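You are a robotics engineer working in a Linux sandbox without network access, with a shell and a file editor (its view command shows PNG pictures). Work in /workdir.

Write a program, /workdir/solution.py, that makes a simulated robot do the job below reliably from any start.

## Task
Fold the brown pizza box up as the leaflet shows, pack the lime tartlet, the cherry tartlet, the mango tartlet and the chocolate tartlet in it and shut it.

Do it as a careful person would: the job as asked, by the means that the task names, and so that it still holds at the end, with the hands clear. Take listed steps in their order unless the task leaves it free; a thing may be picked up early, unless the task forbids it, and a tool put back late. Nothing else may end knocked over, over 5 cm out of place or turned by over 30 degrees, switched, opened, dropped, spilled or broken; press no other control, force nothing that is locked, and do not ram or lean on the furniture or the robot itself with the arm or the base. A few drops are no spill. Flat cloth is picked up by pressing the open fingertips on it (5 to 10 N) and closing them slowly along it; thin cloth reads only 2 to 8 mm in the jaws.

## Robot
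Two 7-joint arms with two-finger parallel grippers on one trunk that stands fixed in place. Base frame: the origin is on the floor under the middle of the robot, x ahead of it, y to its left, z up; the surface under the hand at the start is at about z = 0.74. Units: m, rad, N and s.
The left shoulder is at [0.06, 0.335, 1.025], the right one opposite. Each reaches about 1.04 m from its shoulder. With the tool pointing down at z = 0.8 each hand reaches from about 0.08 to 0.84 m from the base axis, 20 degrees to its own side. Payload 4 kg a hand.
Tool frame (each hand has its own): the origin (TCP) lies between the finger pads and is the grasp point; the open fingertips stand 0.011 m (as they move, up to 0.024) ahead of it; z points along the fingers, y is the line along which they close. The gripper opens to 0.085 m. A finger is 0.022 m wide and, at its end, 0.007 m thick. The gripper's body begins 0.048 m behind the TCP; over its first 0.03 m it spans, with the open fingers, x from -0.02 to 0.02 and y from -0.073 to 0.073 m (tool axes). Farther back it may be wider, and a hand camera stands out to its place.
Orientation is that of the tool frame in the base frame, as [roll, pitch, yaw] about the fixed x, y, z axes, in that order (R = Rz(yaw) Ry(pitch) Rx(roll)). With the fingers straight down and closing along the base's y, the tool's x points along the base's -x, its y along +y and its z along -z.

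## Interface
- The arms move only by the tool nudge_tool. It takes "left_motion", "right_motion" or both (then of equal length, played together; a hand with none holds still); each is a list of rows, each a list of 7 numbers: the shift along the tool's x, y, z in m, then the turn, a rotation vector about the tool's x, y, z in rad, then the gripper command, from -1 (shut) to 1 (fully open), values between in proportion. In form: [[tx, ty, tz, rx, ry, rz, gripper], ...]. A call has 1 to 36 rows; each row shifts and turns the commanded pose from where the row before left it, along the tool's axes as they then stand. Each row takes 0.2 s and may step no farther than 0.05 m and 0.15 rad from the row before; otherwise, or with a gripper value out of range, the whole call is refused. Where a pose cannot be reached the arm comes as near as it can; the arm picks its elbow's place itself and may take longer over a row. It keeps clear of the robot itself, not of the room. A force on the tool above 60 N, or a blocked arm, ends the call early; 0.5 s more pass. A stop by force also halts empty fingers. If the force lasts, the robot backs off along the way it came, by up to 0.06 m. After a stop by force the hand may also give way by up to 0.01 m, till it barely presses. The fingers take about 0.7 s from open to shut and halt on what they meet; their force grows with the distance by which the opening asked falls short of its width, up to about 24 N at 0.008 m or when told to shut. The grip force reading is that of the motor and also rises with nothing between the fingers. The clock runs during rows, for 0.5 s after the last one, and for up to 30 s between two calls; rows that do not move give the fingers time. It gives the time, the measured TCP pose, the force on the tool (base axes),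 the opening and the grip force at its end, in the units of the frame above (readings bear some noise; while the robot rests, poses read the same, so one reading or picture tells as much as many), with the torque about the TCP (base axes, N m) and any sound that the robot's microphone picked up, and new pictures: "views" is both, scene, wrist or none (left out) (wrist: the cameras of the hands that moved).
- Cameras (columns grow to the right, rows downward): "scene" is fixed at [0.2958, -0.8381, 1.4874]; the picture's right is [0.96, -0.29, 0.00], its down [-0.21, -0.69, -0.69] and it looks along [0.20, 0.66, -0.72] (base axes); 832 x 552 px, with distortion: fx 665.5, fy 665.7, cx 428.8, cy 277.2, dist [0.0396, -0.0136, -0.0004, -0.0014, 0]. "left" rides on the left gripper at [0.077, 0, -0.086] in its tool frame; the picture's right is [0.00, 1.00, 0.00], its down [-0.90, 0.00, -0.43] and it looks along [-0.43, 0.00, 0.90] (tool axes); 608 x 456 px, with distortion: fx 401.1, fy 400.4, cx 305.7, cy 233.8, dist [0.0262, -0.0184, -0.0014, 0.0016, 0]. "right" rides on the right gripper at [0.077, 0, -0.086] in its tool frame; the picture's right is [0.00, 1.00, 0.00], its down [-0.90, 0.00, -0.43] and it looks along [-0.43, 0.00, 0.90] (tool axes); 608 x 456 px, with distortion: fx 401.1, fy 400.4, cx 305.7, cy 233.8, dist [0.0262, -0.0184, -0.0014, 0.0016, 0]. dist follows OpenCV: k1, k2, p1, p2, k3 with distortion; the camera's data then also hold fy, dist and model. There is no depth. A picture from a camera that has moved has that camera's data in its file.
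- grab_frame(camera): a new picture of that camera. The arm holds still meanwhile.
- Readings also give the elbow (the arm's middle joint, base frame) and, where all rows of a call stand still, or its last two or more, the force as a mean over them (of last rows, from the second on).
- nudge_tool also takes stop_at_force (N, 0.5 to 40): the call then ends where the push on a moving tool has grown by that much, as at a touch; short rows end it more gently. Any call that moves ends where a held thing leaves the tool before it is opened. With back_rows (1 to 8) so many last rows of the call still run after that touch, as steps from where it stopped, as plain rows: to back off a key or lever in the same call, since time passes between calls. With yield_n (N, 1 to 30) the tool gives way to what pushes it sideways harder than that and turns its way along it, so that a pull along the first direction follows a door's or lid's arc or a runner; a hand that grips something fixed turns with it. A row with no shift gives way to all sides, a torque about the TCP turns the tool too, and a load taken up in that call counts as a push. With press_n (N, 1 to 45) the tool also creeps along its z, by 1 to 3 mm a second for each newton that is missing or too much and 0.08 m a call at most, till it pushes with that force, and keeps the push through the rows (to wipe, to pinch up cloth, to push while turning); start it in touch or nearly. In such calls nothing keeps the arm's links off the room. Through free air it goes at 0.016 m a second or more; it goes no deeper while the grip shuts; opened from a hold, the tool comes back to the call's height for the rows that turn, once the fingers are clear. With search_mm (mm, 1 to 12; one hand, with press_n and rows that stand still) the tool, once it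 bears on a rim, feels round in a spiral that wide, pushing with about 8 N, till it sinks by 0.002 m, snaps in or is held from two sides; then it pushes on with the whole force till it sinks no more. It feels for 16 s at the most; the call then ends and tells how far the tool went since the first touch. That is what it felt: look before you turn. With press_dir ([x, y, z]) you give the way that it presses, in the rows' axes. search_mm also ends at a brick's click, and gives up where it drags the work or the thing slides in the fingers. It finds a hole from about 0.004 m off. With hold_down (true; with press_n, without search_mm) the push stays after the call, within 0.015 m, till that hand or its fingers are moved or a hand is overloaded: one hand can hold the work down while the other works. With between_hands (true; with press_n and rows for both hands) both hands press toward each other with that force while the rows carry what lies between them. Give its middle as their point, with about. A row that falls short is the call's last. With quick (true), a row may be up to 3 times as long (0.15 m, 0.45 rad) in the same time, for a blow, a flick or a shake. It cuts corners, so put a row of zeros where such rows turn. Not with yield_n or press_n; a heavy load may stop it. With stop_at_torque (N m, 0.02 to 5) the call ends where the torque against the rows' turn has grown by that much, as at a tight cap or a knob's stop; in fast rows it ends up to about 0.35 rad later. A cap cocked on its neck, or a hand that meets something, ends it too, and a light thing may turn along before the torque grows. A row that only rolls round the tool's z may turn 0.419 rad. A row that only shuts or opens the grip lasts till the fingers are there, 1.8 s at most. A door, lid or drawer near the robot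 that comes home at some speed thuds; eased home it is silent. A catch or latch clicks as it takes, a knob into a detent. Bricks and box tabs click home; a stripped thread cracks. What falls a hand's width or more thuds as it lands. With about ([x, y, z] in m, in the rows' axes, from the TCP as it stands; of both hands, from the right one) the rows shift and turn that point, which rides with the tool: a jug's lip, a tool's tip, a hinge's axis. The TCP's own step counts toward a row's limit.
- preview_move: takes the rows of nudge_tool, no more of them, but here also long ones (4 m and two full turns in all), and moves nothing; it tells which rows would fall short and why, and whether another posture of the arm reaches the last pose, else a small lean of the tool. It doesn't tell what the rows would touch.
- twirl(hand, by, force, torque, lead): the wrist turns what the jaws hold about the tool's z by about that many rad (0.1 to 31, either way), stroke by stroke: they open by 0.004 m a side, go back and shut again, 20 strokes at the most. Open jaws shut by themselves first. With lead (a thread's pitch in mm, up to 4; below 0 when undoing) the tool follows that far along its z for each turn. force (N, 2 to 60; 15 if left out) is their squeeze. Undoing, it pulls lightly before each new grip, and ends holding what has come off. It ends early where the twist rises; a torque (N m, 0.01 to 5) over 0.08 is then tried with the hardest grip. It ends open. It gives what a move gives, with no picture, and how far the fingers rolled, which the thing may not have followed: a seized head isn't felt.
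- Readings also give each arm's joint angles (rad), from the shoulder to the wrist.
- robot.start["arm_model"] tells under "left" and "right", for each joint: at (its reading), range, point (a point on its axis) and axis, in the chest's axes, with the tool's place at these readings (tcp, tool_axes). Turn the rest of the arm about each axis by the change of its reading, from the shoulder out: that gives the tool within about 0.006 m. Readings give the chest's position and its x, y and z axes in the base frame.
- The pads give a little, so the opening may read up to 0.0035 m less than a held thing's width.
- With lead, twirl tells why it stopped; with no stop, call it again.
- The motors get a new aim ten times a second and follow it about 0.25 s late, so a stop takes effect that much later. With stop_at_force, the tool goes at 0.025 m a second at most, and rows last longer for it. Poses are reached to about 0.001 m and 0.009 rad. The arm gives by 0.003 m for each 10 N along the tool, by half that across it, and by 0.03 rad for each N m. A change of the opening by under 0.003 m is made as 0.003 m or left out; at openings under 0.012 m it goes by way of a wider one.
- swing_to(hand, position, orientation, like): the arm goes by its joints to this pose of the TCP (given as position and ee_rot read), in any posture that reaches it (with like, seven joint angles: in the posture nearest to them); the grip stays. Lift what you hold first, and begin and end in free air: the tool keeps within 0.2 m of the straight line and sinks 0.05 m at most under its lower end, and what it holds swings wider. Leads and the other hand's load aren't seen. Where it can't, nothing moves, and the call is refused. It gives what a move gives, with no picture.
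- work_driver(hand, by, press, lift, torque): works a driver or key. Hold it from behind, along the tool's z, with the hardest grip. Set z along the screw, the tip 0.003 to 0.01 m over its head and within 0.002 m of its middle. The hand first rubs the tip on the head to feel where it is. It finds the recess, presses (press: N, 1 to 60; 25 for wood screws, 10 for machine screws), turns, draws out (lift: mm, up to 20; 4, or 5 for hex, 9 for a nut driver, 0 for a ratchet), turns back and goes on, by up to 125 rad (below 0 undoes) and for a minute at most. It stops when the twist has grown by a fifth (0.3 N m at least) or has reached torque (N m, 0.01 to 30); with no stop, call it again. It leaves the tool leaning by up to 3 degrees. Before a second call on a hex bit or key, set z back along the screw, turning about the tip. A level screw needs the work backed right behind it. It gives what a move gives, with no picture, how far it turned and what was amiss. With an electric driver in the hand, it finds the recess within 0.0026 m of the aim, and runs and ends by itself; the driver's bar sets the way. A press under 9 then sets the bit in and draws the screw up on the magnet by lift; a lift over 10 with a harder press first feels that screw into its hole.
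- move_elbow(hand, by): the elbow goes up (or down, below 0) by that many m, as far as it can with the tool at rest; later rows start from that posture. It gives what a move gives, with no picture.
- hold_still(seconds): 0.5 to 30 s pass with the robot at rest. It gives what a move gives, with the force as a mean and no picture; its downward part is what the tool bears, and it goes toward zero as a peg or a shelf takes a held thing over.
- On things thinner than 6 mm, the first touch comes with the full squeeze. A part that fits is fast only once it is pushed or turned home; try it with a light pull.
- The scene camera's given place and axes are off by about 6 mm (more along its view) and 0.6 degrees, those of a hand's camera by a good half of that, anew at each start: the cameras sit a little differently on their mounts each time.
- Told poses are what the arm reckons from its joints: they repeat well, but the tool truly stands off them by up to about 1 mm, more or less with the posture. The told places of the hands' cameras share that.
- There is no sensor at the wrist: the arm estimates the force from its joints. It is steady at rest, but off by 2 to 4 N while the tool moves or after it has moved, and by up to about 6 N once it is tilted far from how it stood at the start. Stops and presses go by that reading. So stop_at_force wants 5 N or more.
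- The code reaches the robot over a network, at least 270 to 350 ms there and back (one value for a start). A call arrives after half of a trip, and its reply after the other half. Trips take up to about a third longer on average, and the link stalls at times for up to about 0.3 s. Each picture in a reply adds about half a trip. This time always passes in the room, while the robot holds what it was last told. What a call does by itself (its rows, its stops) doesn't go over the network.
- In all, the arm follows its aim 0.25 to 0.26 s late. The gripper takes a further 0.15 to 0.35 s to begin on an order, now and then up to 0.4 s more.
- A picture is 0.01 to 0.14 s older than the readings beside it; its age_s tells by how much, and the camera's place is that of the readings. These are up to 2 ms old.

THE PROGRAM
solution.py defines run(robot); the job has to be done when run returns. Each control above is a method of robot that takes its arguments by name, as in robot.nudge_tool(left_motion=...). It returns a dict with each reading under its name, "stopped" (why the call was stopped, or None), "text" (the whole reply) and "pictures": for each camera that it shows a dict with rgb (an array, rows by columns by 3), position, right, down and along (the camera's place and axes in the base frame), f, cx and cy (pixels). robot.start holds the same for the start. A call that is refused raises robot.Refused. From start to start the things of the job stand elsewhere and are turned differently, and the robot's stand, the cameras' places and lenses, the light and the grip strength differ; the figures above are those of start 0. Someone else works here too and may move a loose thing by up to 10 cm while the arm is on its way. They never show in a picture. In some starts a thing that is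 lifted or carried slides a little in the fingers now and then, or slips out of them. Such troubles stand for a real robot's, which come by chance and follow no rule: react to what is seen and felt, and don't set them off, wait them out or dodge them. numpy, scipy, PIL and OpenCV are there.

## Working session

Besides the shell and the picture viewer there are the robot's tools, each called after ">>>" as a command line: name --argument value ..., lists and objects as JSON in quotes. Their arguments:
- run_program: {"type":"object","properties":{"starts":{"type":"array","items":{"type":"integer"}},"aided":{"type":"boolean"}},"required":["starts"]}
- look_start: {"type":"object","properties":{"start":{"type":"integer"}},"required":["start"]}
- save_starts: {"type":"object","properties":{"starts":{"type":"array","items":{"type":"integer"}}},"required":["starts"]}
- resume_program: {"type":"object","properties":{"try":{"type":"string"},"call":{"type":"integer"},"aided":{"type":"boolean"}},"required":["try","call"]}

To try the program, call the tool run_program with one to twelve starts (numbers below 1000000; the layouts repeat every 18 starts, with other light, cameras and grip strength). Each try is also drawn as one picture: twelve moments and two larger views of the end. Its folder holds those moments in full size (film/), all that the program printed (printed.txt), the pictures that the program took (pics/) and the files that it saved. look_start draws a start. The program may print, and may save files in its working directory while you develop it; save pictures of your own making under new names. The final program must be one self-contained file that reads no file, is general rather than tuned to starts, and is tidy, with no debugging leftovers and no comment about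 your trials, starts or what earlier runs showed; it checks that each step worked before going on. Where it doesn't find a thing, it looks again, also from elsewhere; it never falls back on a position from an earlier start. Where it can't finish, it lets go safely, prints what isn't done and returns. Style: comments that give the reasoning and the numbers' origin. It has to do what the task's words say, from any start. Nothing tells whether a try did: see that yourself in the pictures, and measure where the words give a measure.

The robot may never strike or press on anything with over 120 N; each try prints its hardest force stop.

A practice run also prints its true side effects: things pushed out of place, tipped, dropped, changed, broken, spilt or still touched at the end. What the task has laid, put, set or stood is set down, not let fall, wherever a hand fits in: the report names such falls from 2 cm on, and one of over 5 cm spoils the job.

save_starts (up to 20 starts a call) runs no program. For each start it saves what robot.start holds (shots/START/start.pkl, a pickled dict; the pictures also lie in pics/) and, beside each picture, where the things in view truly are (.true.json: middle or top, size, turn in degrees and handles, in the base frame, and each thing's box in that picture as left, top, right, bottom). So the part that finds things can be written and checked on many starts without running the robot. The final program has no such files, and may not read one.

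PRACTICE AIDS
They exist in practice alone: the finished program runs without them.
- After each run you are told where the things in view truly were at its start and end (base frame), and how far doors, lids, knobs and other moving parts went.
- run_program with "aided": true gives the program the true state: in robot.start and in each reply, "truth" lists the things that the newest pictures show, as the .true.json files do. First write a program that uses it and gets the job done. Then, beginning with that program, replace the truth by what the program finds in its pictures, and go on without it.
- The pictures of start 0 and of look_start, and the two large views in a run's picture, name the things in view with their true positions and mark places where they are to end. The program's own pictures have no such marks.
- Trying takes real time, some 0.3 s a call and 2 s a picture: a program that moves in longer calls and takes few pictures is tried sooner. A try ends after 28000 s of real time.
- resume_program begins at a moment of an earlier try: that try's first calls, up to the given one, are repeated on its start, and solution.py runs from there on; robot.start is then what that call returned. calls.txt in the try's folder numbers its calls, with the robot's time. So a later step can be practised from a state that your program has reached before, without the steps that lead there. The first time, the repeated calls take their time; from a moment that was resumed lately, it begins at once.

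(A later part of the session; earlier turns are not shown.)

```bash
cd /workdir; ls; cat src/mk.sh; wc -l src/*.py
```

```text
__pycache__
dev
pics
runs
shots
solution.py
src
src_bak10
src_bak11
src_bak12
src_bak6
src_bak7
src_bak8
src_bak9
start0
#!/bin/bash
# mk.sh final | mk.sh dev ["extra python"] | mk.sh res "TRY:STEP ..." ["extra python"]
cd /workdir; cat src/p0.py src/p[1-6].py > solution.py 2>/dev/null
[ "$1" = final ] && exit
cat src/tail.py >> solution.py
if [ "$1" = res ]; then python3 - $2 <<'P'
import sys,base64,pickle
out={}
for a in sys.argv[1:]:
    t,s=a.split(':'); b=open(f'runs/{t}/state{s}.pkl','rb').read(); c=pickle.loads(b)[1]
    tm={int(l.split()[0]):float(l.split()[1]) for l in open(f'runs/{t}/calls.txt') if l.split()[0].isdigit()}[c]
    out[tm]=base64.b64encode(b); print(t,'step',s,'call',c,'time',tm)
open('solution.py','a').write('RESUME='+repr(out)+'\n')
P
echo "$3" >> solution.py; else echo "$2" >> solution.py; fi
python3 -m pyflakes solution.py 2>/dev/null | head; python3 -m py_compile solution.py
   13 src/p0.py
   74 src/p1.py
  165 src/p2.py
  254 src/p3.py
   79 src/p4.py
  126 src/p5.py
  767 src/p6.py
   16 src/t1.py
   22 src/t2.py
   86 src/tail.py
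 1602 total
```

```bash
cd /workdir; cat src/p0.py; sed -n 1,330p src/p6.py
```

```text
"""Folds a pizza box from its flat blank, packs four tartlets in it and shuts it.

The creases are folded in the leaflet's order: sides, ears, front wall, back wall, the lid's wings and
flap, and last the lid. One hand holds the card down while the shut fingers of the other, used as a
peg, fold it. Card springs back, so each crease is folded past its place and held there for a while.
The wings and the flap need the table under them for that, so the back wall is folded by swinging the
tray up, and the box lies on its lid until they are done.

The hand cameras find the blank by fitting a model of its panels to its outline, and after each step
the same fit measures the creases.

Lengths are in mm and angles in degrees, except where the robot is spoken to.
"""

# --------------------------------------------------------------------------- the job

# Where a finger comes down beside the blank to take hold of an edge (box frame).
BITE_SPOTS = vec((-153, 0, 0), (153, 0, 0), (-141, 243, 0), (141, 243, 0), (0, -209, 0), (0, 376, 0))
# Where the tartlets go: room for the fingers all round, and for the wings and the flap along the walls.
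SLOTS = [vec(36, 40, CARD), vec(-36, 40, CARD), vec(36, -34, CARD), vec(-36, -34, CARD)]
# The rims are 52 to 53 mm across and differ in firmness. These openings give 3 to 6 N, while 7 N leave a dent.
GRIPS = {'lime': 49, 'cherry': 48, 'mango': 48, 'chocolate': 50}
SAG = 15                # a held tartlet can slide this far down before its rim leaves the fingertips
# Places of the fingertips (x, y to the hand's own side, z) from which the cameras look outward for tartlets.
LOOKOUTS = [(600, 330, 350), (600, 150, 330), (440, 420, 330), (440, 150, 330)]

# How the creases stand when a step has worked, and when it has broken off and the card has sprung back.
LOCKED = {'front': 89.5, 'top': 85, 'inner': 94,
          **dict.fromkeys(['near side', 'far side', 'near front ear', 'far front ear'], 89)}
FRONT_STATES = [{}, *[{'front': 45, 'top': 18 + inner / 2.5, 'inner': inner} for inner in (5, 23, 42, 60)]]
ROCKED_STATES = [{'floor': 35, 'back': 0}, {'floor': 0, 'back': 35}, {'floor': 0, 'back': 0}]
RAISED_STATES = [{'floor': 0, 'back': 43, 'lid': 15}, {'floor': 0, 'back': 37, 'lid': 0}]
SHUT_STATES = [{'back': 89, 'lid': 91,
                **dict.fromkeys(['flap', 'near wing', 'far wing', 'near back ear', 'far back ear'], 89)},
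               {'back': 51, 'lid': 55, 'flap': 66}, {'back': 43, 'lid': 15, 'flap': 66}]
TIPPED = 31             # by the panels' areas, the flat lid outweighs a tray that stands up this far
SHUT = 169              # from this slope on the flap is behind the wall; a lid that doesn't hold springs back to 105


class Job:
    """The steps of the job. Each one starts from a fresh look and ends with one that checks it."""

    def __init__(self, robot):
        self.arms = Arms(robot)
        self.mounts = {hand: np.zeros(6) for hand in HANDS}
        self.box = self.table = None
        self.front = self.rear = None       # the hands on the front wall's side and on the lid's side
        self.tartlets = {}                  # where each was last seen or set down, in the room
        self.sighted = set()                # those that have been seen since they were last asked for
        self.fallen = set()                 # those that slipped out and have to be set down properly
        self.bias = np.zeros(3)             # from where the box is seen to where it is felt
        self.extra = dict.fromkeys(PANELS, 0)       # how much farther a crease has to be folded on another try

    # ------------------------------------------------------------------ seeing

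    def shoot(self, paths):
        """Moves, comes to rest and takes a picture with each hand that moved."""
        self.arms.travel(paths, views='wrist')
        pictures = [Picture(self.arms.reply['pictures'][hand], self.mounts[hand], self.arms.gap[hand] < 5)
                    for hand in paths]
        for found in map(find_tartlets, pictures):
            self.tartlets.update(found)
            self.sighted.update(found)
        return pictures

    def headroom(self):
        return max(self.box.height() + 40, 110)

    def rise(self, hand):
        """A waypoint straight above the hand that clears the box."""
        tip, along = self.arms.tip(hand), self.arms.measured(hand)[1][:, 2] @ self.arms.frame.axes
        return Way(self.arms.nearest(hand, vec(*tip[:2], max(tip[2], self.headroom())), along))

    def shoot_box(self, higher=0):
        """One camera above the tray and one above the lid, each looking toward its end of the box.

        When either stands up, the front hand stays outside and tilts to look in, which shows the whole floor.
        """
        self.arms.frame = upright = Frame(hand=self.box.frame.hand)
        standing = self.headroom() > 150
        views = (((-130, 240, 0.55), (207, 320, 0)) if standing else ((-62, 230, 0), (262, 230, 0)))
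        paths = {}
        for hand, camera, (y, z, tilt) in zip((self.front, self.rear), (Y, -Y), views):
            tip, along = upright.from_room(self.box.frame.to_room((0, y, z + higher))), -Z + tilt * Y
            paths[hand] = [self.rise(hand), Way(self.arms.nearest(hand, tip, along), along, camera, 0)]
        return self.shoot(paths)

    def look(self, creases=(), guesses=({},)):
        """Finds the box anew and measures the named creases.

        Each guess holds angles that a step may have left; the one that suits the pictures best is taken.
        """
        folds = [{**self.box.folds, **guess} for guess in guesses]
        frame = self.box.frame
        # A good fit finds 0.8 of the outline and a wrong one 0.4; glare and things beside the box lie between.
        for higher, enough in ((0, 0.7), (50, 0.6), (0, 0.5)):
            boxes = [Box(frame, guess) for guess in folds]
            self.box = max(boxes, key=Box.height)
            pictures = self.shoot_box(higher)
            box = best_fit(pictures, boxes, creases)
            # A shut lid lies within the tray's outline, where no edge tells its angle more finely.
            box, share = refine(pictures, box, creases if box.slope() < SHUT else ())
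            # A box that has moved far is looked at again from right above its new place.
            if share > enough and np.linalg.norm(box.frame.origin - frame.origin) < 30:
                self.box, self.arms.frame = box, box.frame.shifted(self.bias)
                return
            frame = box.frame
        raise Trouble('the box does not look as it should')

    def look_out(self, names):
        """Looks around from one place after another until the named tartlets have been seen."""
        self.arms.frame, pictures = ROOM, []
        self.sighted -= set(names)
        for x, y, z in LOOKOUTS:
            pictures += self.shoot({hand: [self.rise(hand), Way(vec(x, side * y, z), -Z, -side * Y, 0)]
                                    for hand, side in zip(HANDS, (1, -1))})
            if self.sighted.issuperset(names):
                return pictures
        pictures += self.shoot_box()
        if not self.sighted.issuperset(names):
            raise Trouble('not in sight: the %s tartlet' % min(set(names) - self.sighted))
        return pictures

    def survey(self):
        """Finds the blank, the tartlets, the table's edge and the leaflet, and calibrates the hand cameras."""
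        self.arms.frame, paths = ROOM, {}
        for hand, side in zip(HANDS, (1, -1)):
            paths[hand] = [Way(vec(420, side * 230, 350), -Z, -X, 0)]
            if np.abs(np.subtract(self.arms.reply[hand + '_joint angles'], POSTURE)).max() > 2:
                self.arms.swing(hand, paths[hand][0].tip)
        first = self.shoot(paths)
        self.box = search_blank(first)
        self.front, self.rear = HANDS[::-1] if self.box.frame.hand > 0 else HANDS
        # Between the two views each hand makes a quarter turn, which tells its camera's offset from the box's.
        second = self.shoot_box()
        for mount in self.mounts.values():
            mount[:] = 0
        self.box, share = refine(first + second, refine(first + second, self.box)[0], calibrate=True)
        if share < 0.6:
            raise Trouble('the blank was not found')
        around = self.look_out([name for name in FILLINGS if name not in self.tartlets])
        self.table = Table(second + around, self.box, self.tartlets)

    # ------------------------------------------------------------------ handling a tartlet

    def grasp_for(self, name, hand, lean):
        """The fingers' direction and the camera's side for taking a tartlet where it stands (room frame).

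        The hand leans by `lean` toward the robot, or as its reach demands, and turns if a finger would have no room.
        """
        place, walls = self.tartlets[name], rim(self.box)[0][0]
        walls = walls[(walls[:, 2] > 6) & (walls[:, 2] < 120), :2]
        others = [spot[:2] for other, spot in self.tartlets.items() if other != name]

        def room(camera):
            fingers = place[:2] + np.outer([-41, 41], np.cross(Z, camera)[:2])
            return min([20, *(np.linalg.norm(fingers - spot, axis=1).min() - 27 for spot in others),
                        np.linalg.norm(fingers[:, None] - walls, axis=2).min(initial=20)])

        side = 1 if hand == 'left' else -1
        camera = max((turned(Z, side * yaw) @ -X for yaw in (0, 30, -30, 60, 90)), key=room)
        leaning = [-Z * cosd(angle) - camera * sind(angle)
                   for angle in sorted(range(-15, 36, 5), key=lambda angle: abs(angle - lean))]
        return min(leaning, key=lambda along: sum(np.linalg.norm(self.arms.overreach(hand, place + height * Z, along))
                                                  for height in (5, 65))), camera

    @staticmethod
    def grip_offset(along):
        """From a tartlet's foot to the fingertips that hold it by the rim, 4 mm clear of the ground."""
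        return RIM * Z + along * (RIM - 4 - 11 * np.hypot(*along[:2])) / -along[2]

    def pick(self, name, hand, lean=0):
        """Takes a tartlet by its rim; returns the fingers' direction."""
        arms = self.arms
        arms.frame, other = ROOM, HANDS[hand == 'left']
        arms.travel({other: [self.rise(other), Way(vec(430, 430 if other == 'left' else -430, 260), -Z, -X)]})
        for _ in range(4):
            place, (along, camera) = self.tartlets[name], self.grasp_for(name, hand, lean)
            offset = self.grip_offset(along)
            ways = [Way(place + offset + 60 * Z, along, camera, 85)]
            if np.linalg.norm(arms.tip(hand) - ways[0].tip) > 40:
                over = arms.nearest(hand, place + offset + self.headroom() * Z, along)
                ways = [self.rise(hand), Way(over, along, camera, 85)] + ways
            # It may have been moved while the hand was on its way, so the last look is from right above it.
            seen = find_tartlets(self.shoot({hand: ways})[0]).get(name)
            if seen is None:
                arms.move({hand: [self.rise(hand)]})
                self.look_out([name])
                raise Trouble('the %s tartlet was not where it had been' % name)
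            if np.linalg.norm(seen - place) < 15:
                break
        arms.move({hand: [Way(seen + offset + 48 * Z, gap=70, rows=3)]})
        arms.move({hand: [Way(seen + offset + self.ground(seen) * Z)]}, stop_at_force=8)
        # Jaws that creep up to the soft pastry, or barely touch it, chatter and crush it. So they shut in one step.
        for gap in (GRIPS[name], GRIPS[name] - 1.5):
            with suppress(Trouble):         # the first touch is at times taken for a lost grip
                arms.move({hand: [Way(gap=70, rows=4), Way(gap=gap, rows=4)]})
            arms.wait(0.8)
            if self.gripping(hand, 2):
                return along, camera
        self.let_go(name, hand)
        raise Trouble('the %s tartlet is not in the fingers' % name)

    def gripping(self, hand, force=1.0):
        return 45 < self.arms.opening(hand) < 56 and self.arms.reply[hand + '_grip_force'] >= force

    def ground(self, place):
        """The height of what lies under a place: card or the table."""
        x, y, _ = self.box.frame.from_room(place)
        flat = self.box.folds['back'] < 10
        return CARD if abs(x) < 91 and -97 < y < (323 if flat else 97) else 0

    def carry(self, name, hand, grasp, route):
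        """Carries the held tartlet's foot along (room place, fingers' direction) pairs and sets it down."""
        arms, (along, camera) = self.arms, grasp
        route = [(vec(*self.tartlets[name][:2], route[0][0][2]), along)] + route
        ways = [Way(place + self.grip_offset(direction), direction, camera, rows=2) for place, direction in route]
        try:
            try:
                arms.move({hand: ways[:-1]}, step=25)
            except Trouble:
                # One that has only slid in the fingers is set down and taken anew, but not on top of a wall.
                if not self.gripping(hand) or arms.tip(hand)[2] < ways[-2].tip[2] - 10:
                    raise
                arms.move({hand: ways[-2:-1]}, step=25)
            with suppress(Trouble):     # one that has slid touches down early
                arms.move({hand: [ways[-1], Way()]}, stop_at_force=8)
            if not self.gripping(hand):
                raise Trouble('the %s tartlet slipped out' % name)
            if arms.tip(hand)[2] > ways[-1].tip[2] + SAG + 5:
                arms.move({hand: ways[-2::-1]}, step=25)
                raise Trouble('something stands where the %s tartlet is to go' % name)
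        except Trouble:
            self.fallen.add(name)
            raise
        finally:
            # Also after a stop: a tartlet that is still held is lowered until it stands, never let fall.
            self.let_go(name, hand)

    def let_go(self, name, hand):
        arms = self.arms
        offset = self.grip_offset(arms.measured(hand)[1][:, 2])
        place = (arms.tip(hand) - offset) * vec(1, 1, 0)
        down = place + offset + self.ground(place) * Z
        if self.gripping(hand) and arms.tip(hand)[2] > down[2] + 3:
            with suppress(Trouble):
                arms.move({hand: [Way(down)]}, stop_at_force=6)
        self.tartlets[name] = place
        with suppress(Trouble):
            arms.move({hand: [Way(gap=63, rows=4)]})
        arms.move({hand: [Way(gap=63), Way(arms.tip(hand) + 10 * Z, rows=2), Way(arms.tip(hand) + 65 * Z)]})

    def carry_height(self, name, places):
        """A tartlet goes just above the table, so that a slip does no harm, unless another is in the way."""
        line = np.vstack([np.linspace(start[:2], end[:2], 30) for start, end in zip(places, places[1:])])
        near = any(np.linalg.norm(line - spot[:2], axis=1).min() < 82
                   for other, spot in self.tartlets.items() if other != name)
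        return SAG + (33 if near else 3)

    def make_room(self, frames, margin):
        """Sets aside any tartlet that the box, going through these places, or the fingers at its edges would hit."""
        pegs = [place + 8 * out for across in SIDES for place, out, _ in in_nooks(across)]
        outline = np.vstack([np.vstack([rim(Box(frame, self.box.folds))[0][0, ::3], frame.to_room(pegs)])[:, :2]
                             for frame in frames])
        spots = frames[-1].to_room(BITE_SPOTS)[:, :2]

        def clearance(places):
            """Beyond the tartlet's radius of 27 mm, the card gets 5 mm and a finger 21."""
            places = places[..., :2]
            return np.minimum(KDTree(outline).query(places)[0] - 32, KDTree(spots).query(places)[0] - 48)

        for name in FILLINGS:
            if clearance(self.tartlets[name]) >= margin:
                continue
            hand = 'left' if self.tartlets[name][1] > 0 else 'right'
            self.arms.frame = ROOM
            free = GRID[::3, ::3][mean_over(self.table.top, 0, 45)[::3, ::3] > 0.98]
            free = free[(clearance(free) > margin + 15) & (np.abs(free[:, 1]) < 540)]
            for other, place in self.tartlets.items():
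                free = free[np.linalg.norm(free - place, axis=1) > (100 if other != name else 0)]
            free = [place for place in free[np.argsort(np.linalg.norm(free - self.tartlets[name], axis=1))]
                    if place[0] > 370 and not self.arms.overreach(hand, place + 60 * Z).any()]
            if not free:
                raise Trouble('no room to set the %s tartlet aside' % name)
            grasp = self.pick(name, hand)
            height = self.carry_height(name, [self.tartlets[name], free[0]])
            self.carry(name, hand, grasp, [(free[0] + height * Z, grasp[0]), (free[0], grasp[0])])
            self.look()

    # ------------------------------------------------------------------ placing the box

    def slide_blank(self, lowest, highest):
        """Slides the blank square in front of the robot, its floor's middle between these x.

        Both pegs take their places against the card, on the better of its two diagonals, and move as one.
        """
        arms, side = self.arms, self.box.frame.hand
        hands, lag = (self.front, self.rear), 0

        def course():
            x, y, _ = pose = self.box.frame.pose
            inset = min((highest - lowest) / 2, 15)
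            goal = vec(np.clip(x, lowest + inset, highest - inset) - lag, side * np.clip(side * y, -105, -75), 0)
            return [Frame(*between, side) for between in np.linspace(pose, goal, 9)]

        def leeway(pegs):
            """The pegs must stay on the table and off the leaflet, and should be in reach when upright."""
            tips = [(hand, frame.to_room(peg[0])) for frame in frames for hand, peg in zip(hands, pegs)]
            return min(min(tip[0] - self.table.edge,
                           np.linalg.norm(self.table.leaflet - tip, axis=1).min(initial=99) - 20,
                           30 - np.linalg.norm(arms.overreach(hand, tip)) / 4) for hand, tip in tips)

        def ways(hand, peg):
            place, out, push = peg

            def at(frame, off=0, height=0, force=0 * Z, rows=1):
                tip = frame.to_room(place + off * out)
                along = unit(arms.overreach(hand, tip) - WRIST * Z)
                tip = arms.nearest(hand, tip + (height + 11 * np.hypot(*along[:2])) * Z, along)
                return Way(tip, along, frame.axes @ -X, 0, frame.axes @ force, rows)

            first, last, down = frames[0], frames[-1], push * Z
            return ([self.rise(hand), at(first, 9, 100)],
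                    [at(first, 9, 10), at(first, 9, 0, down, 3), Way(), at(first, 0, 0, push, 4), Way()]
                    + [at(frame, 0, 0, push, rows) for frame in frames[1:]]
                    + [Way(rows=2), at(last, 4, 0, down, 2), at(last, 4, 6, rows=2), at(last, 4, 70)])

        for _ in range(4):
            x, y, yaw = self.box.frame.pose
            if lowest <= x <= highest and -120 <= side * y <= -60 and abs(yaw) < 2:
                return
            self.make_room(course()[1:], 8)
            arms.frame, frames = ROOM, course()
            pegs = max(map(in_nooks, SIDES), key=leeway)
            stride = max(np.linalg.norm(frames[1].to_room(peg[0]) - frames[0].to_room(peg[0])) for peg in pegs)
            rows = 1 + int(stride / 8)
            paths = {hand: ways(hand, peg) for hand, peg in zip(hands, pegs)}
            arms.travel({hand: path[0] for hand, path in paths.items()})
            arms.move({hand: path[1] for hand, path in paths.items()})
            self.box = Box(frames[-1], self.box.folds)
            self.look()
            # The blank has a few mm of play between the pegs, which the next round allows for.
            lag = np.clip(self.box.frame.pose[0] - frames[-1].pose[0], -7, 7)
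```

```bash
cd /workdir; sed -n 330,770p src/p6.py
```

```text
            lag = np.clip(self.box.frame.pose[0] - frames[-1].pose[0], -7, 7)
        raise Trouble('the blank does not slide into place')

    def place_blank(self):
        """Both arms must reach all edges, and a finger needs 30 mm between the far edge and the leaflet."""
        leaflet, edge = self.table.leaflet, self.table.edge
        beside = np.abs(leaflet[:, 1] * self.box.frame.hand - 10) < 260
        highest = min(562, leaflet[beside, 0].min(initial=1000) - 182)
        lowest = max(edge + 150, min(490, highest - 20))
        if lowest > highest - 10:
            # The table's edge must not lie where a finger feels for the card: let the near edges overhang instead.
            lowest, highest = edge + 101, edge + 113
        self.slide_blank(lowest, highest)
        self.make_room([self.box.frame], 4)

    # ------------------------------------------------------------------ folding

    def approach(self, paths):
        """Brings both hands in above the box, each from its own end, so that they don't meet on the way."""
        apart = max(0, 230 - (paths[self.rear][0].tip[1] - paths[self.front][0].tip[1])) / 2
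        first = {}
        for hand, end in ((self.front, -1), (self.rear, 1)):
            way = paths[hand][0]
            tip = way.tip + vec(0, end * apart, max(20, self.headroom() - way.tip[2]))
            first[hand] = [Way(self.arms.nearest(hand, tip, way.along), way.along, way.camera, way.gap)]
        self.arms.travel(first)
        self.arms.move(paths)

    def leave(self):
        """Lifts both hands off the box and draws them apart."""
        tips = {hand: self.arms.tip(hand) for hand in HANDS}
        apart = max(0, 230 - (tips[self.rear][1] - tips[self.front][1])) / 2
        paths = {}
        for hand, end in ((self.front, -1), (self.rear, 1)):
            above = self.rise(hand)
            paths[hand] = [Way(tips[hand] + 3 * Z, rows=2), above, Way(above.tip + end * apart * Y)]
        self.arms.move(paths)

    def bite(self, hand, fold, squeeze, rises):
        """Lifts a panel that lies flat on the table, where no finger gets under it.

        The peg presses against the card's edge and takes it up by friction, first a little and then far
        enough for the crease to keep 12 degrees. Each touch also measures where the edge is.
        """
        arms, out = self.arms, fold.out

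        def lifting(angle):
            return (-squeeze * np.interp(angle, [15, 35], [1, 0.8]) * fold.radial(angle)
                    + fold.lift * min(1, 0.13 + 0.095 * angle) * fold.normal(angle))

        for rise in rises:
            # A light push on the table keeps the tip as low as it can be.
            arms.move({hand: [fold.way(0, -4 * Z, 2, off=3), Way(rows=2), fold.way(0, -4 * Z),
                              Way(push=-squeeze * out - 3 * Z, rows=3), Way(rows=2)]})
            miss = (arms.tip(hand) - fold.way(0).tip) @ out
            if abs(miss) > 6 or arms.force(hand) @ out > -0.35 * squeeze:
                raise Trouble('the edge is not where it was seen')
            arms.frame = arms.frame.shifted(miss * out)
            angles = fold.angle_at(np.r_[0, 0, np.arange(1, min(rise, 6)), np.arange(6, rise, 2), rise])
            arms.move({hand: [fold.way(0, -squeeze * out - 3 * Z, 2)] + [fold.way(a, lifting(a)) for a in angles]})
            if arms.force(hand) @ out > -0.3 * squeeze:
                raise Trouble('the finger slipped off the edge')
            # Card that snaps back loses its set, so it is eased down.
            back = np.linspace(1, 0.35, 5)[1:] * angles[-1]
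            arms.move({hand: [fold.way(a, -0.7 * squeeze * fold.radial(a)) for a in back]
                       + [fold.way(back[-1], rows=3, off=4)]})

    def push_up(self, hand, fold, start, top, lean, ears=0.0):
        """Folds a panel that stands `start` degrees off the table on to `top`; returns the force's course."""
        # The tip starts on the table, in case the panel has sprung back farther than expected.
        depth = min(fold.length * sind(start), 12)

        def push(angle):
            lift = fold.lift * min(1, 0.2 + (angle - start) / 25)
            if angle < 40:      # the edge is still carried by friction
                inward = min(2 + 1.85 * fold.lift, 1.1 * fold.lift / sind(angle))
                return -inward * fold.out + Z * (lift - inward * sind(angle)) / cosd(angle)
            if angle < 90:
                return -fold.out * lift / sind(angle)
            return (lift + ears * max(0, angle - 131)) * fold.normal(angle)

        angles = [*np.arange(start, 45, 3), *np.arange(max(start, 48), top, 6), top, top, top]
        self.arms.move({hand: [fold.way(start, -3 * Z, 2, depth, off=4), Way(rows=2),
                               fold.way(start, push(start) - 3 * Z, 3, depth)]
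                        + [fold.way(a, push(a), depth=np.interp(a, [12, 50, 70], [depth, 12, 9]),
                                    lean=np.interp(a, [50, top], [0, lean])) for a in angles]})
        return push

    def start_fold(self, fold, start, pusher, holder, hold, squeeze, rise):
        """Holds the box and gets the peg under the edge of a panel; returns the angle from which to push on."""
        arms = self.arms
        self.make_room([self.box.frame], 0)
        outside = fold.way(0, off=7) if start < 11 else fold.way(start, off=10)
        self.approach({holder: hold[0],
                       pusher: [Way(vec(*outside.tip[:2], 100), -Z, fold.camera, 0), Way(outside.tip + 8 * Z)]})
        if start >= 11:
            arms.move({holder: hold[1]})
            return start
        arms.move({holder: hold[1], pusher: [fold.way(0, -4 * Z, 3, off=5)]})
        self.bite(pusher, fold, squeeze, (3, rise))
        return 12 if fold.length < 50 else 5

    def crease(self, name, fold, pusher, holder, hold, top, least, ears=0.0):
        """Folds a panel past its place, to `top`, so that it springs back to at least `least`."""
        if self.box.folds[name] >= least:
            return
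        arms, lean, top = self.arms, 12, min(top + self.extra[name], 165)
        start = self.start_fold(fold, self.box.folds[name], pusher, holder, hold, 21, 25 if fold.length > 40 else 20)
        aim = top - 3
        push = self.push_up(pusher, fold, start, aim, lean, ears)
        for _ in range(3):
            short = top - fold.angle_under(arms.tip(pusher), lean)
            if short < 1:
                break
            aim += short
            arms.move({pusher: [fold.way(aim, push(top), 2, 9, lean), Way(rows=2)]})
        arms.wait(8)
        arms.move({pusher: [fold.way(a, fold.lift * fold.normal(a) * max(0, (a / top - KEPT) / (1 - KEPT)), 1, 9,
                                     np.interp(a, [50, top], [0, lean])) for a in np.arange(top, KEPT * top - 15, -8)]})
        self.leave()
        # A tray that stands up sinks a little as time goes by, so it is measured too.
        self.look([name, 'floor'] if self.box.folds['floor'] > 10 else [name], [{name: KEPT * top}])
        if self.box.folds[name] < least:
            if self.box.folds[name] > least - 20:
                self.extra[name] += (least + 3 - self.box.folds[name]) / KEPT
            raise Trouble('the %s stands at %.0f degrees' % (name, self.box.folds[name]))

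    def crease_across(self, name, across, y, half_width, length, **angles):
        """A side or a wing. The arm on that end of the box reaches farther, so it takes the far place of the two.

        The other hand holds the card down in line with the push and leans out of the pusher's way.
        """
        own, other = (self.rear, self.front) if y > 100 else (self.front, self.rear)
        pusher, holder = (own, other) if across > 0 else (other, own)
        hold = holding((-40 * across, y), (-0.42 if across > 0 else 0.15) * X, vec(8 * across, 0, -36))
        self.crease(name, Fold((across * half_width, y), across * X, length, -X, 6), pusher, holder, hold, **angles)

    def fold_side(self, across):
        # Sides that lean out leave the front wall without a stop; past 92 degrees their ears catch on the floor.
        self.crease_across(SIDES[across] + ' side', across, 0, 91.4, 43.3, top=145, least=82, ears=0.6)

    def fold_ears(self, end):
        arms, top = self.arms, 149
        pusher, holder = (self.front, self.rear) if end < 0 else (self.rear, self.front)
        names = {across: '%s %s ear' % (word, 'front' if end < 0 else 'back') for across, word in SIDES.items()}
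        hold = holding((0, -125 * end), -0.3 * end * Y, -15 * Z)
        self.approach({holder: hold[0] + hold[1], pusher: [Way(vec(0, 130 * end, 100), -Z, -X, 0)]})
        for across in [across for across, name in names.items() if self.box.folds[name] < 68]:
            start = around_ear(across, end, -42)
            arms.move({pusher: [Way(start.tip + 70 * Z), start]
                       + [around_ear(across, end, a) for a in [*range(-30, top, 10), top]]})
            arms.wait(4)
            # On the way back the peg must not slide outward along the ear: that would drag the side open.
            back = [around_ear(across, end, a) for a in range(top - 10, 104, -10)]
            clear = back[-1].tip + 27 * end * Y
            arms.move({pusher: back + [Way(clear, rows=4), Way(clear + 70 * Z)]})
        self.leave()
        self.look([*names.values(), 'near side', 'far side'], [dict.fromkeys(names.values(), 83)])
        if min(self.box.folds[name] for name in names.values()) < 68:
            raise Trouble('an ear still stands out')

    def roll(self, holder_push, *ways):
        """Moves the front hand while the rear one goes over to a new force (y, z) that answers its push."""
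        rows = sum(way.rows for way in ways)
        self.arms.move({self.front: list(ways), self.rear: [Way(push=vec(0, *holder_push), rows=rows)]})

    def raise_front(self):
        """Raises the front wall and bends its inner wall over until that is level, with the peg on top."""
        # A wall that has sprung back from an earlier try is curled, so it is pushed along the arc of its chord.
        top, curl = np.minimum(np.cumsum([self.box.folds['top'], self.box.folds['inner']]), [42, 102])
        chord = vec(42.9, 6.9, 41.6) @ np.exp(1j * np.radians([0, top, curl]))
        fold, lead = Fold((0, -96.6), -Y, abs(chord), Y, 275 / abs(chord)), np.angle(chord, deg=True)
        hold = holding((0, 80), 0.6 * Y, vec(0, -4, -36))
        start = self.start_fold(fold, min(self.box.folds['front'] + lead, 12), self.front, self.rear, hold, 13, 44)
        self.push_up(self.front, fold, start, 97 + 0.8 * lead, 0)
        # Pushed against its stop, the front wall levers the ears inward, where the inner wall would land on them.
        # So the fingertip slides onto the free edge, draws the wall back by 6 degrees, and presses straight down.
        first = np.clip(curl + 15, 48, 98)
        self.roll((-3, -38), *[over_front(angle, 36, -11) for angle in (25, 35) if angle > curl + 10],
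                  over_front(first - 2, 41, -11, 92), over_front(first, 41.6, 3, 92, (2, -3), 5))
        self.roll((0, -38), over_front(first, 41.6, 3, 86, (-1, -6), 4),
                  *[over_front(angle, 41.6, 3, 86, (-1, -6)) for angle in np.arange(first, 92, 10)])

    def fold_front(self):
        """Rolls the front wall over the ears, without letting go, until its two tabs click into the floor."""
        arms, hand, roll = self.arms, self.front, self.roll
        if arms.clicks >= 2 and self.box.folds['front'] > 80:
            self.box.folds.update(LOCKED)
            return
        self.raise_front()
        roll((0, -38), over_front(100, 33, wall=88), over_front(110, 33), over_front(120, 34), over_front(130, 35))
        # The holder bears down harder as the tabs scrape over the floor, which takes up to 27 N.
        roll((5, -46), over_front(140, 36), over_front(148, 37), over_front(155, 38))
        roll((12, -50), over_front(160, 38, push=(-14, -1)), over_front(165, 38, push=(-22, 0), rows=3))
        roll((18, -50), over_front(170, 38, push=(-27, 1), rows=3), over_front(175, 38, push=(-30, 2), rows=3),
             over_front(180, 38, push=(-30, 0), rows=4))
        # Now the inner wall lies against the ears, which tells where the box is more exactly than the cameras.
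        wall = arms.tip(hand)[1] - 11
        if wall < -100 or arms.force(hand)[1] > -12:
            raise Trouble('the front wall has slipped from under the finger')
        felt = arms.frame.to_room((0, wall + 89.8, 0))
        # Turned to a flat side, the fingers widen above the wall and press its top, which drives the tabs home.
        roll((7, -40), at_foot(wall, 0, 12, (-14, 2), 4),
             *[at_foot(wall, turn, 12, (-14, 0)) for turn in range(15, 91, 15)])
        roll((6, -36), at_foot(wall, 90, 6, (-13, -12), 4), at_foot(wall, 90, 5, (-13, -36), 8), Way(rows=2))
        roll((0, -30), at_foot(wall + 1, 90, 8, rows=5), at_foot(wall + 15, 90, 12), at_foot(wall + 25, 90, 70))
        self.leave()
        if arms.clicks < 2:
            raise Trouble("the front wall's tabs did not click home")
        self.box.folds.update(LOCKED)
        self.look((), FRONT_STATES)
        if self.box.folds['front'] < 80:
            raise Trouble('the front wall has sprung open again')
        self.bias = np.clip(self.box.frame.from_room(felt)[1], -4, 4) * Y
        arms.frame = self.box.frame.shifted(self.bias)

    def fold_back(self):
        """Folds the back wall's crease by swinging the tray up, which leaves the lid flat on the table.

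        The tray springs back to 37 degrees, and the box stays lying on its lid. Should it come near to rocking
        back before the lid's edges are folded, this is done again.
        """
        arms, start, rest = self.arms, self.box.folds['floor'] + self.box.folds['back'], 38
        if self.box.folds['floor'] >= TIPPED:
            return
        self.make_room([self.box.frame], 0)
        hold, outside = holding((0, 120), 0.6 * Y, -30 * Z), on_tray(start, off=25)
        self.approach({self.rear: hold[0] + hold[1], self.front: [Way(outside.tip + 70 * Z, outside.along, -X, 0)]})
        arms.move({self.front: [outside, on_tray(start, off=4), on_tray(start, 9, rows=4)]
                   + [on_tray(angle, 9) for angle in np.linspace(start, 90, 28)]})
        arms.wait(15)       # the walls stop this crease at square, so it gets all the set that time can give
        arms.move({self.front: [on_tray(angle, np.interp(angle, [rest, 70], [3, 9])) for angle in range(88, rest, -2)]
                   + [on_tray(rest, off=5, rows=3), on_tray(rest, off=40)]})
        self.box.folds.update(floor=rest, back=0)
        self.leave()
        self.look(['floor'], ROCKED_STATES)
        if self.box.folds['floor'] < TIPPED:
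            raise Trouble('the back wall is not folded')

    # ------------------------------------------------------------------ the lid

    def fold_wing(self, across):
        self.fold_back()
        # Wings that lean in a little find their own way inside the walls as the lid comes down.
        self.crease_across(SIDES[across] + ' wing', across, 243, 87, 35.5, top=156, least=89)

    def fold_flap(self):
        self.fold_back()
        # Left short of square, the flap later presses against the front wall, and that keeps the lid shut.
        self.crease('flap', Fold((0, 322.7), Y, 35, -Y, 6), self.rear, self.front,
                    holding((0, 175), -0.4 * Y, vec(0, 8, -36)), top=112, least=56)

    def set_upright(self):
        """Rocks the box back onto its floor. It is held by its flap, so that the tray doesn't fall."""
        arms, hand = self.arms, self.rear
        tilt, flap, x = self.box.folds['floor'], self.box.folds['flap'], self.box.frame.pose[0]
        if tilt < 10:
            return
        # A box that was folded at the table's edge is moved in meanwhile, as the tartlets have to pass it there.
        # That is 49 mm at most, which keeps it within the room that was made for the flat blank.
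        shift = max(0, self.table.edge + 150 - x)
        toward_robot = max(0, x + shift - 530) / WRIST * X

        def by_flap(slope, radius=14, gap=0):
            radial = lid_axes(slope + flap)[0]
            return Way(lid_point(slope, 0, 182.9) + radius * radial + shift * slope / tilt * X,
                       toward_robot - radial, -X, gap)

        arms.travel({hand: [by_flap(0, 100, 26), by_flap(0, 45, 26)]})
        try:
            arms.move({hand: [by_flap(0, 14, 26), Way(gap=0, rows=6)]})
            arms.move({hand: [by_flap(slope) for slope in np.linspace(0, tilt + 2, 22)]})
        finally:
            with suppress(Trouble):
                arms.move({hand: [Way(gap=26, rows=5)]})
        arms.move({hand: [by_flap(tilt + 2, 55, 26)]})
        self.box.frame = self.box.frame.shifted(shift * X)
        self.look(['back', 'lid'], ROCKED_STATES)
        if self.box.folds['floor'] > 10:
            raise Trouble('the box does not stand on its floor')

    def raise_lid(self):
        """Starts the lid's crease while the floor is free to be held, so that the lid stays at about 60 degrees.

        From there a finger can shut it without lifting the box.
        """
        arms, hand, holder, back = self.arms, self.rear, self.front, self.box.folds['back']

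        def course(lid, force):
            """The back wall's crease is soft by now, so the lid's only folds once that wall has come to its stop."""
            return [on_lid(min(slope - lid, 90), max(slope - 90, lid), 160, np.interp(slope, [40, 125], [60, 20]),
                           force) for slope in np.linspace(back + lid, 125, 22)]

        # The holder stands well inside, or the tray would tip over its front edge, and leans away from the lid.
        hold, start = holding((0, -35), -0.58 * Y, -25 * Z, Y), on_lid(back - 8, 0, 160, 60, 0)
        self.approach({holder: hold[0] + hold[1], hand: [Way(start.tip + vec(0, 90, 90), start.along, -X, 0)]})
        arms.move({hand: [Way(start.tip + 70 * Y), start] + course(0, None)}, step=20)
        arms.wait(6)
        arms.move({hand: course(12, 0)[::-1] + [Way(start.tip + vec(0, 70, 30)), Way(start.tip + vec(0, 100, 140))]},
                  step=20)
        arms.move({holder: [Way(arms.tip(holder) + 3 * Z, rows=2), Way(arms.tip(holder) + 100 * Z)]})
        self.look(['back', 'lid'], RAISED_STATES)
        if self.box.slope() < 50:
            raise Trouble('the lid is not up')

    def shut(self):
        """One hand brings the lid over; the other backs the box, and is then a shoehorn for the flap."""
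        arms, hand, other = self.arms, self.rear, self.front
        if self.box.slope() >= SHUT:
            return
        start = on_lid(44, 16, 45, 57, 0)
        # The tartlets fill the floor, so the box isn't held down but backed by its front wall.
        self.approach({other: [at_front(-112, 90, 45), at_front(-112, 36, 45), at_front(-97.9, 36, 45, Y, 4)],
                       hand: [Way(vec(0, 360, 260), -Z - 0.5 * Y, -X, 0),
                              Way(start.tip + vec(0, 170, 90), start.along)]})
        arms.move({hand: [Way(start.tip + vec(0, 100, 40)), start]
                   + [on_lid(back, np.interp(back, [50, 90], [19, 30]), 45, np.interp(back, [50, 90], [57, 20]))
                      for back in range(50, 91, 5)]}, step=20)
        # Sliding forward on the lid keeps the back wall upright and gains the leverage for the flap.
        arms.move({hand: [on_lid(90, lid, np.interp(lid, [39, 69], [45, 80]), np.interp(lid, [39, 69], [20, 40]),
                                 drag=0.3) for lid in (*range(33, 70, 3), 71)]})
        # The flap's edge now hangs 25 mm above the wall and 12 mm outside it. The peg folds it in and stands on the
        # wall with its side 4 mm inside, so that the edge can only slide down into the box.
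        arms.move({other: [at_front(-104, 38, 45, rows=2), at_front(-114, 56, 8), at_front(-85, 48, 8, 4 * Y, 10),
                           at_front(-85, 46, 8, vec(0, 4, -8), 4)]})
        down = [on_lid(90, lid, 80, 40, force, 0.2, 2) for lid, force in zip(range(73, 86, 3), (6, 9, 10, 10, 8))]
        arms.move({hand: down + [Way(rows=2)]})
        if arms.tip(hand)[2] > down[-1].tip[2] + 5:
            raise Trouble('the flap does not go in')
        # The shoehorn draws out, and presses the lid home near its front edge.
        arms.move({other: [at_front(-88, 50, 8, rows=3), at_front(-96, 62, 15), at_front(-90, 90, 25),
                           at_front(-55, 90, 25), at_front(-55, 72, 25), at_front(-55, 54, 25, -2 * Z, 8),
                           Way(rows=2)]})
        arms.move({hand: [Way(arms.tip(hand) + vec(0, 20, 30), rows=4), Way(vec(0, 180, 130))]})
        arms.wait(4)        # for the creases to set
        arms.move({other: [at_front(-55, 62, 25, rows=5), at_front(-70, 130, 25)]})
        arms.wait(3)        # for a lid that doesn't hold to show it
        self.look(['lid'], SHUT_STATES)
        if self.box.slope() < SHUT:
            raise Trouble('the lid does not stay shut')

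    # ------------------------------------------------------------------ packing

    def packed(self, name):
        """Whether a tartlet has been set on the box's floor, clear of the wings and the flap."""
        return name not in self.fallen and np.abs(self.box.frame.from_room(self.tartlets[name]) - 2 * Y)[:2].max() < 49

    def pack_one(self, name):
        """Takes a tartlet to a free slot: low beside the box, and then just high enough over a wall."""
        behind = self.box.frame.from_room(self.tartlets[name])[1] > 100
        hand = self.rear if behind else self.front
        # Beside the lid the hand has to lean by 15 degrees to keep its body clear of it.
        grasp = along, camera = self.pick(name, hand, 15 if behind else 0)
        beside = -Z * cosd(15) - camera * sind(15) if behind else along
        self.fallen.discard(name)
        frame = self.box.frame
        x, y, _ = start = frame.from_room(self.tartlets[name])
        others = [frame.from_room(place) for other, place in self.tartlets.items() if other != name]
        inside = max(abs(x), abs(y)) < 90

        def merit(slot):
            """Room comes first. Then the slot on the tartlet's own side, so that it passes over no other."""
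            room = min(66, *(np.linalg.norm(slot - place) for place in others))
            return room - (np.linalg.norm(slot - start) / 50 if inside else (slot[1] > 0) != behind)

        slot = max(SLOTS, key=merit)
        # From behind the lid the way leads round its near side, from elsewhere over the front wall.
        if inside:
            route = [start]
        elif behind:
            route = [vec(x, max(y, 300), 0), vec(-128, 300, 0)] if x > -112 else [start]
            route.append(vec(-128, slot[1], 0))
        else:
            route = [vec(x, min(y, -143), 0), vec(slot[0], -143, 0)]
        route, slot = [frame.to_room(place) for place in route], frame.to_room(slot)
        low = self.carry_height(name, [self.tartlets[name]] + route) * Z
        high = (SAG + (36 if inside else 50)) * Z       # the tartlets are 30 mm high and the walls 45
        self.carry(name, hand, grasp, [(route[0] + low, along), *[(place + low, beside) for place in route[1:]],
                                       *[(route[-1] + high, beside)] * 2,
                                       (slot * vec(1, 1, 0) + high, along), (slot, along)])

    def pack(self):
        for name in FILLINGS:
            if not self.packed(name):
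                self.pack_one(name)
                self.sighted.clear()
                self.look(['back', 'lid'])      # the open lid sinks a little as time goes by
        if len(self.sighted) < len(FILLINGS):
            self.look_out(set(FILLINGS) - self.sighted)
        if not all(map(self.packed, FILLINGS)):
            raise Trouble('a tartlet is not in the box')

    # ------------------------------------------------------------------ the whole

    def steps(self):
        """Each step's name, its work, and what to measure after a failed try (as `look` takes it)."""
        return [('find the things', self.survey, ()),
                ('slide the blank into reach', self.place_blank, ()),
                ('fold the near side', lambda: self.fold_side(-1), (['near side'],)),
                ('fold the far side', lambda: self.fold_side(1), (['far side'],)),
                ('fold the front ears', lambda: self.fold_ears(-1), (['near front ear', 'far front ear'],)),
                ('fold the back ears', lambda: self.fold_ears(1), (['near back ear', 'far back ear'],)),
                ('lock the front wall', self.fold_front, (['front'], FRONT_STATES)),
                ('fold the back wall', self.fold_back, (['floor', 'back'], ROCKED_STATES)),
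                ('fold the near wing', lambda: self.fold_wing(-1), (['floor', 'near wing'], ROCKED_STATES)),
                ('fold the far wing', lambda: self.fold_wing(1), (['floor', 'far wing'], ROCKED_STATES)),
                ('fold the flap', self.fold_flap, (['floor', 'flap'], ROCKED_STATES)),
                ('set the box on its floor', self.set_upright, (['floor', 'back'], ROCKED_STATES)),
                ('raise the lid', self.raise_lid, (['back', 'lid'], RAISED_STATES)),
                ('pack the tartlets', self.pack, (['back', 'lid'],)),
                ('shut the lid', self.shut, (['lid'], SHUT_STATES))]

    def attempt(self, work, review, tries):
        """Does a step; after a failure the hands draw back, the box is looked at, and the step begins again."""
        for count in range(tries):
            try:
                if count:
                    self.arms.withdraw(130)
                    if self.table:
                        self.look(*review)
                work()
                return True
            except Trouble as trouble:
                print('  trouble:', trouble)
        return False


def run(robot):
    job = Job(robot)
    steps = job.steps()
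    for index, (_, work, review) in enumerate(steps):
        # Any of the four tartlets may be moved or slip, so packing gets more tries.
        if not job.attempt(work, review, 8 if work == job.pack else 4):
            with suppress(Trouble):
                job.arms.withdraw(150)
            print('Not done: ' + '; '.join(step[0] for step in steps[index:]) + '.')
            return
    print('Done: the box is folded, packed and shut.')
```

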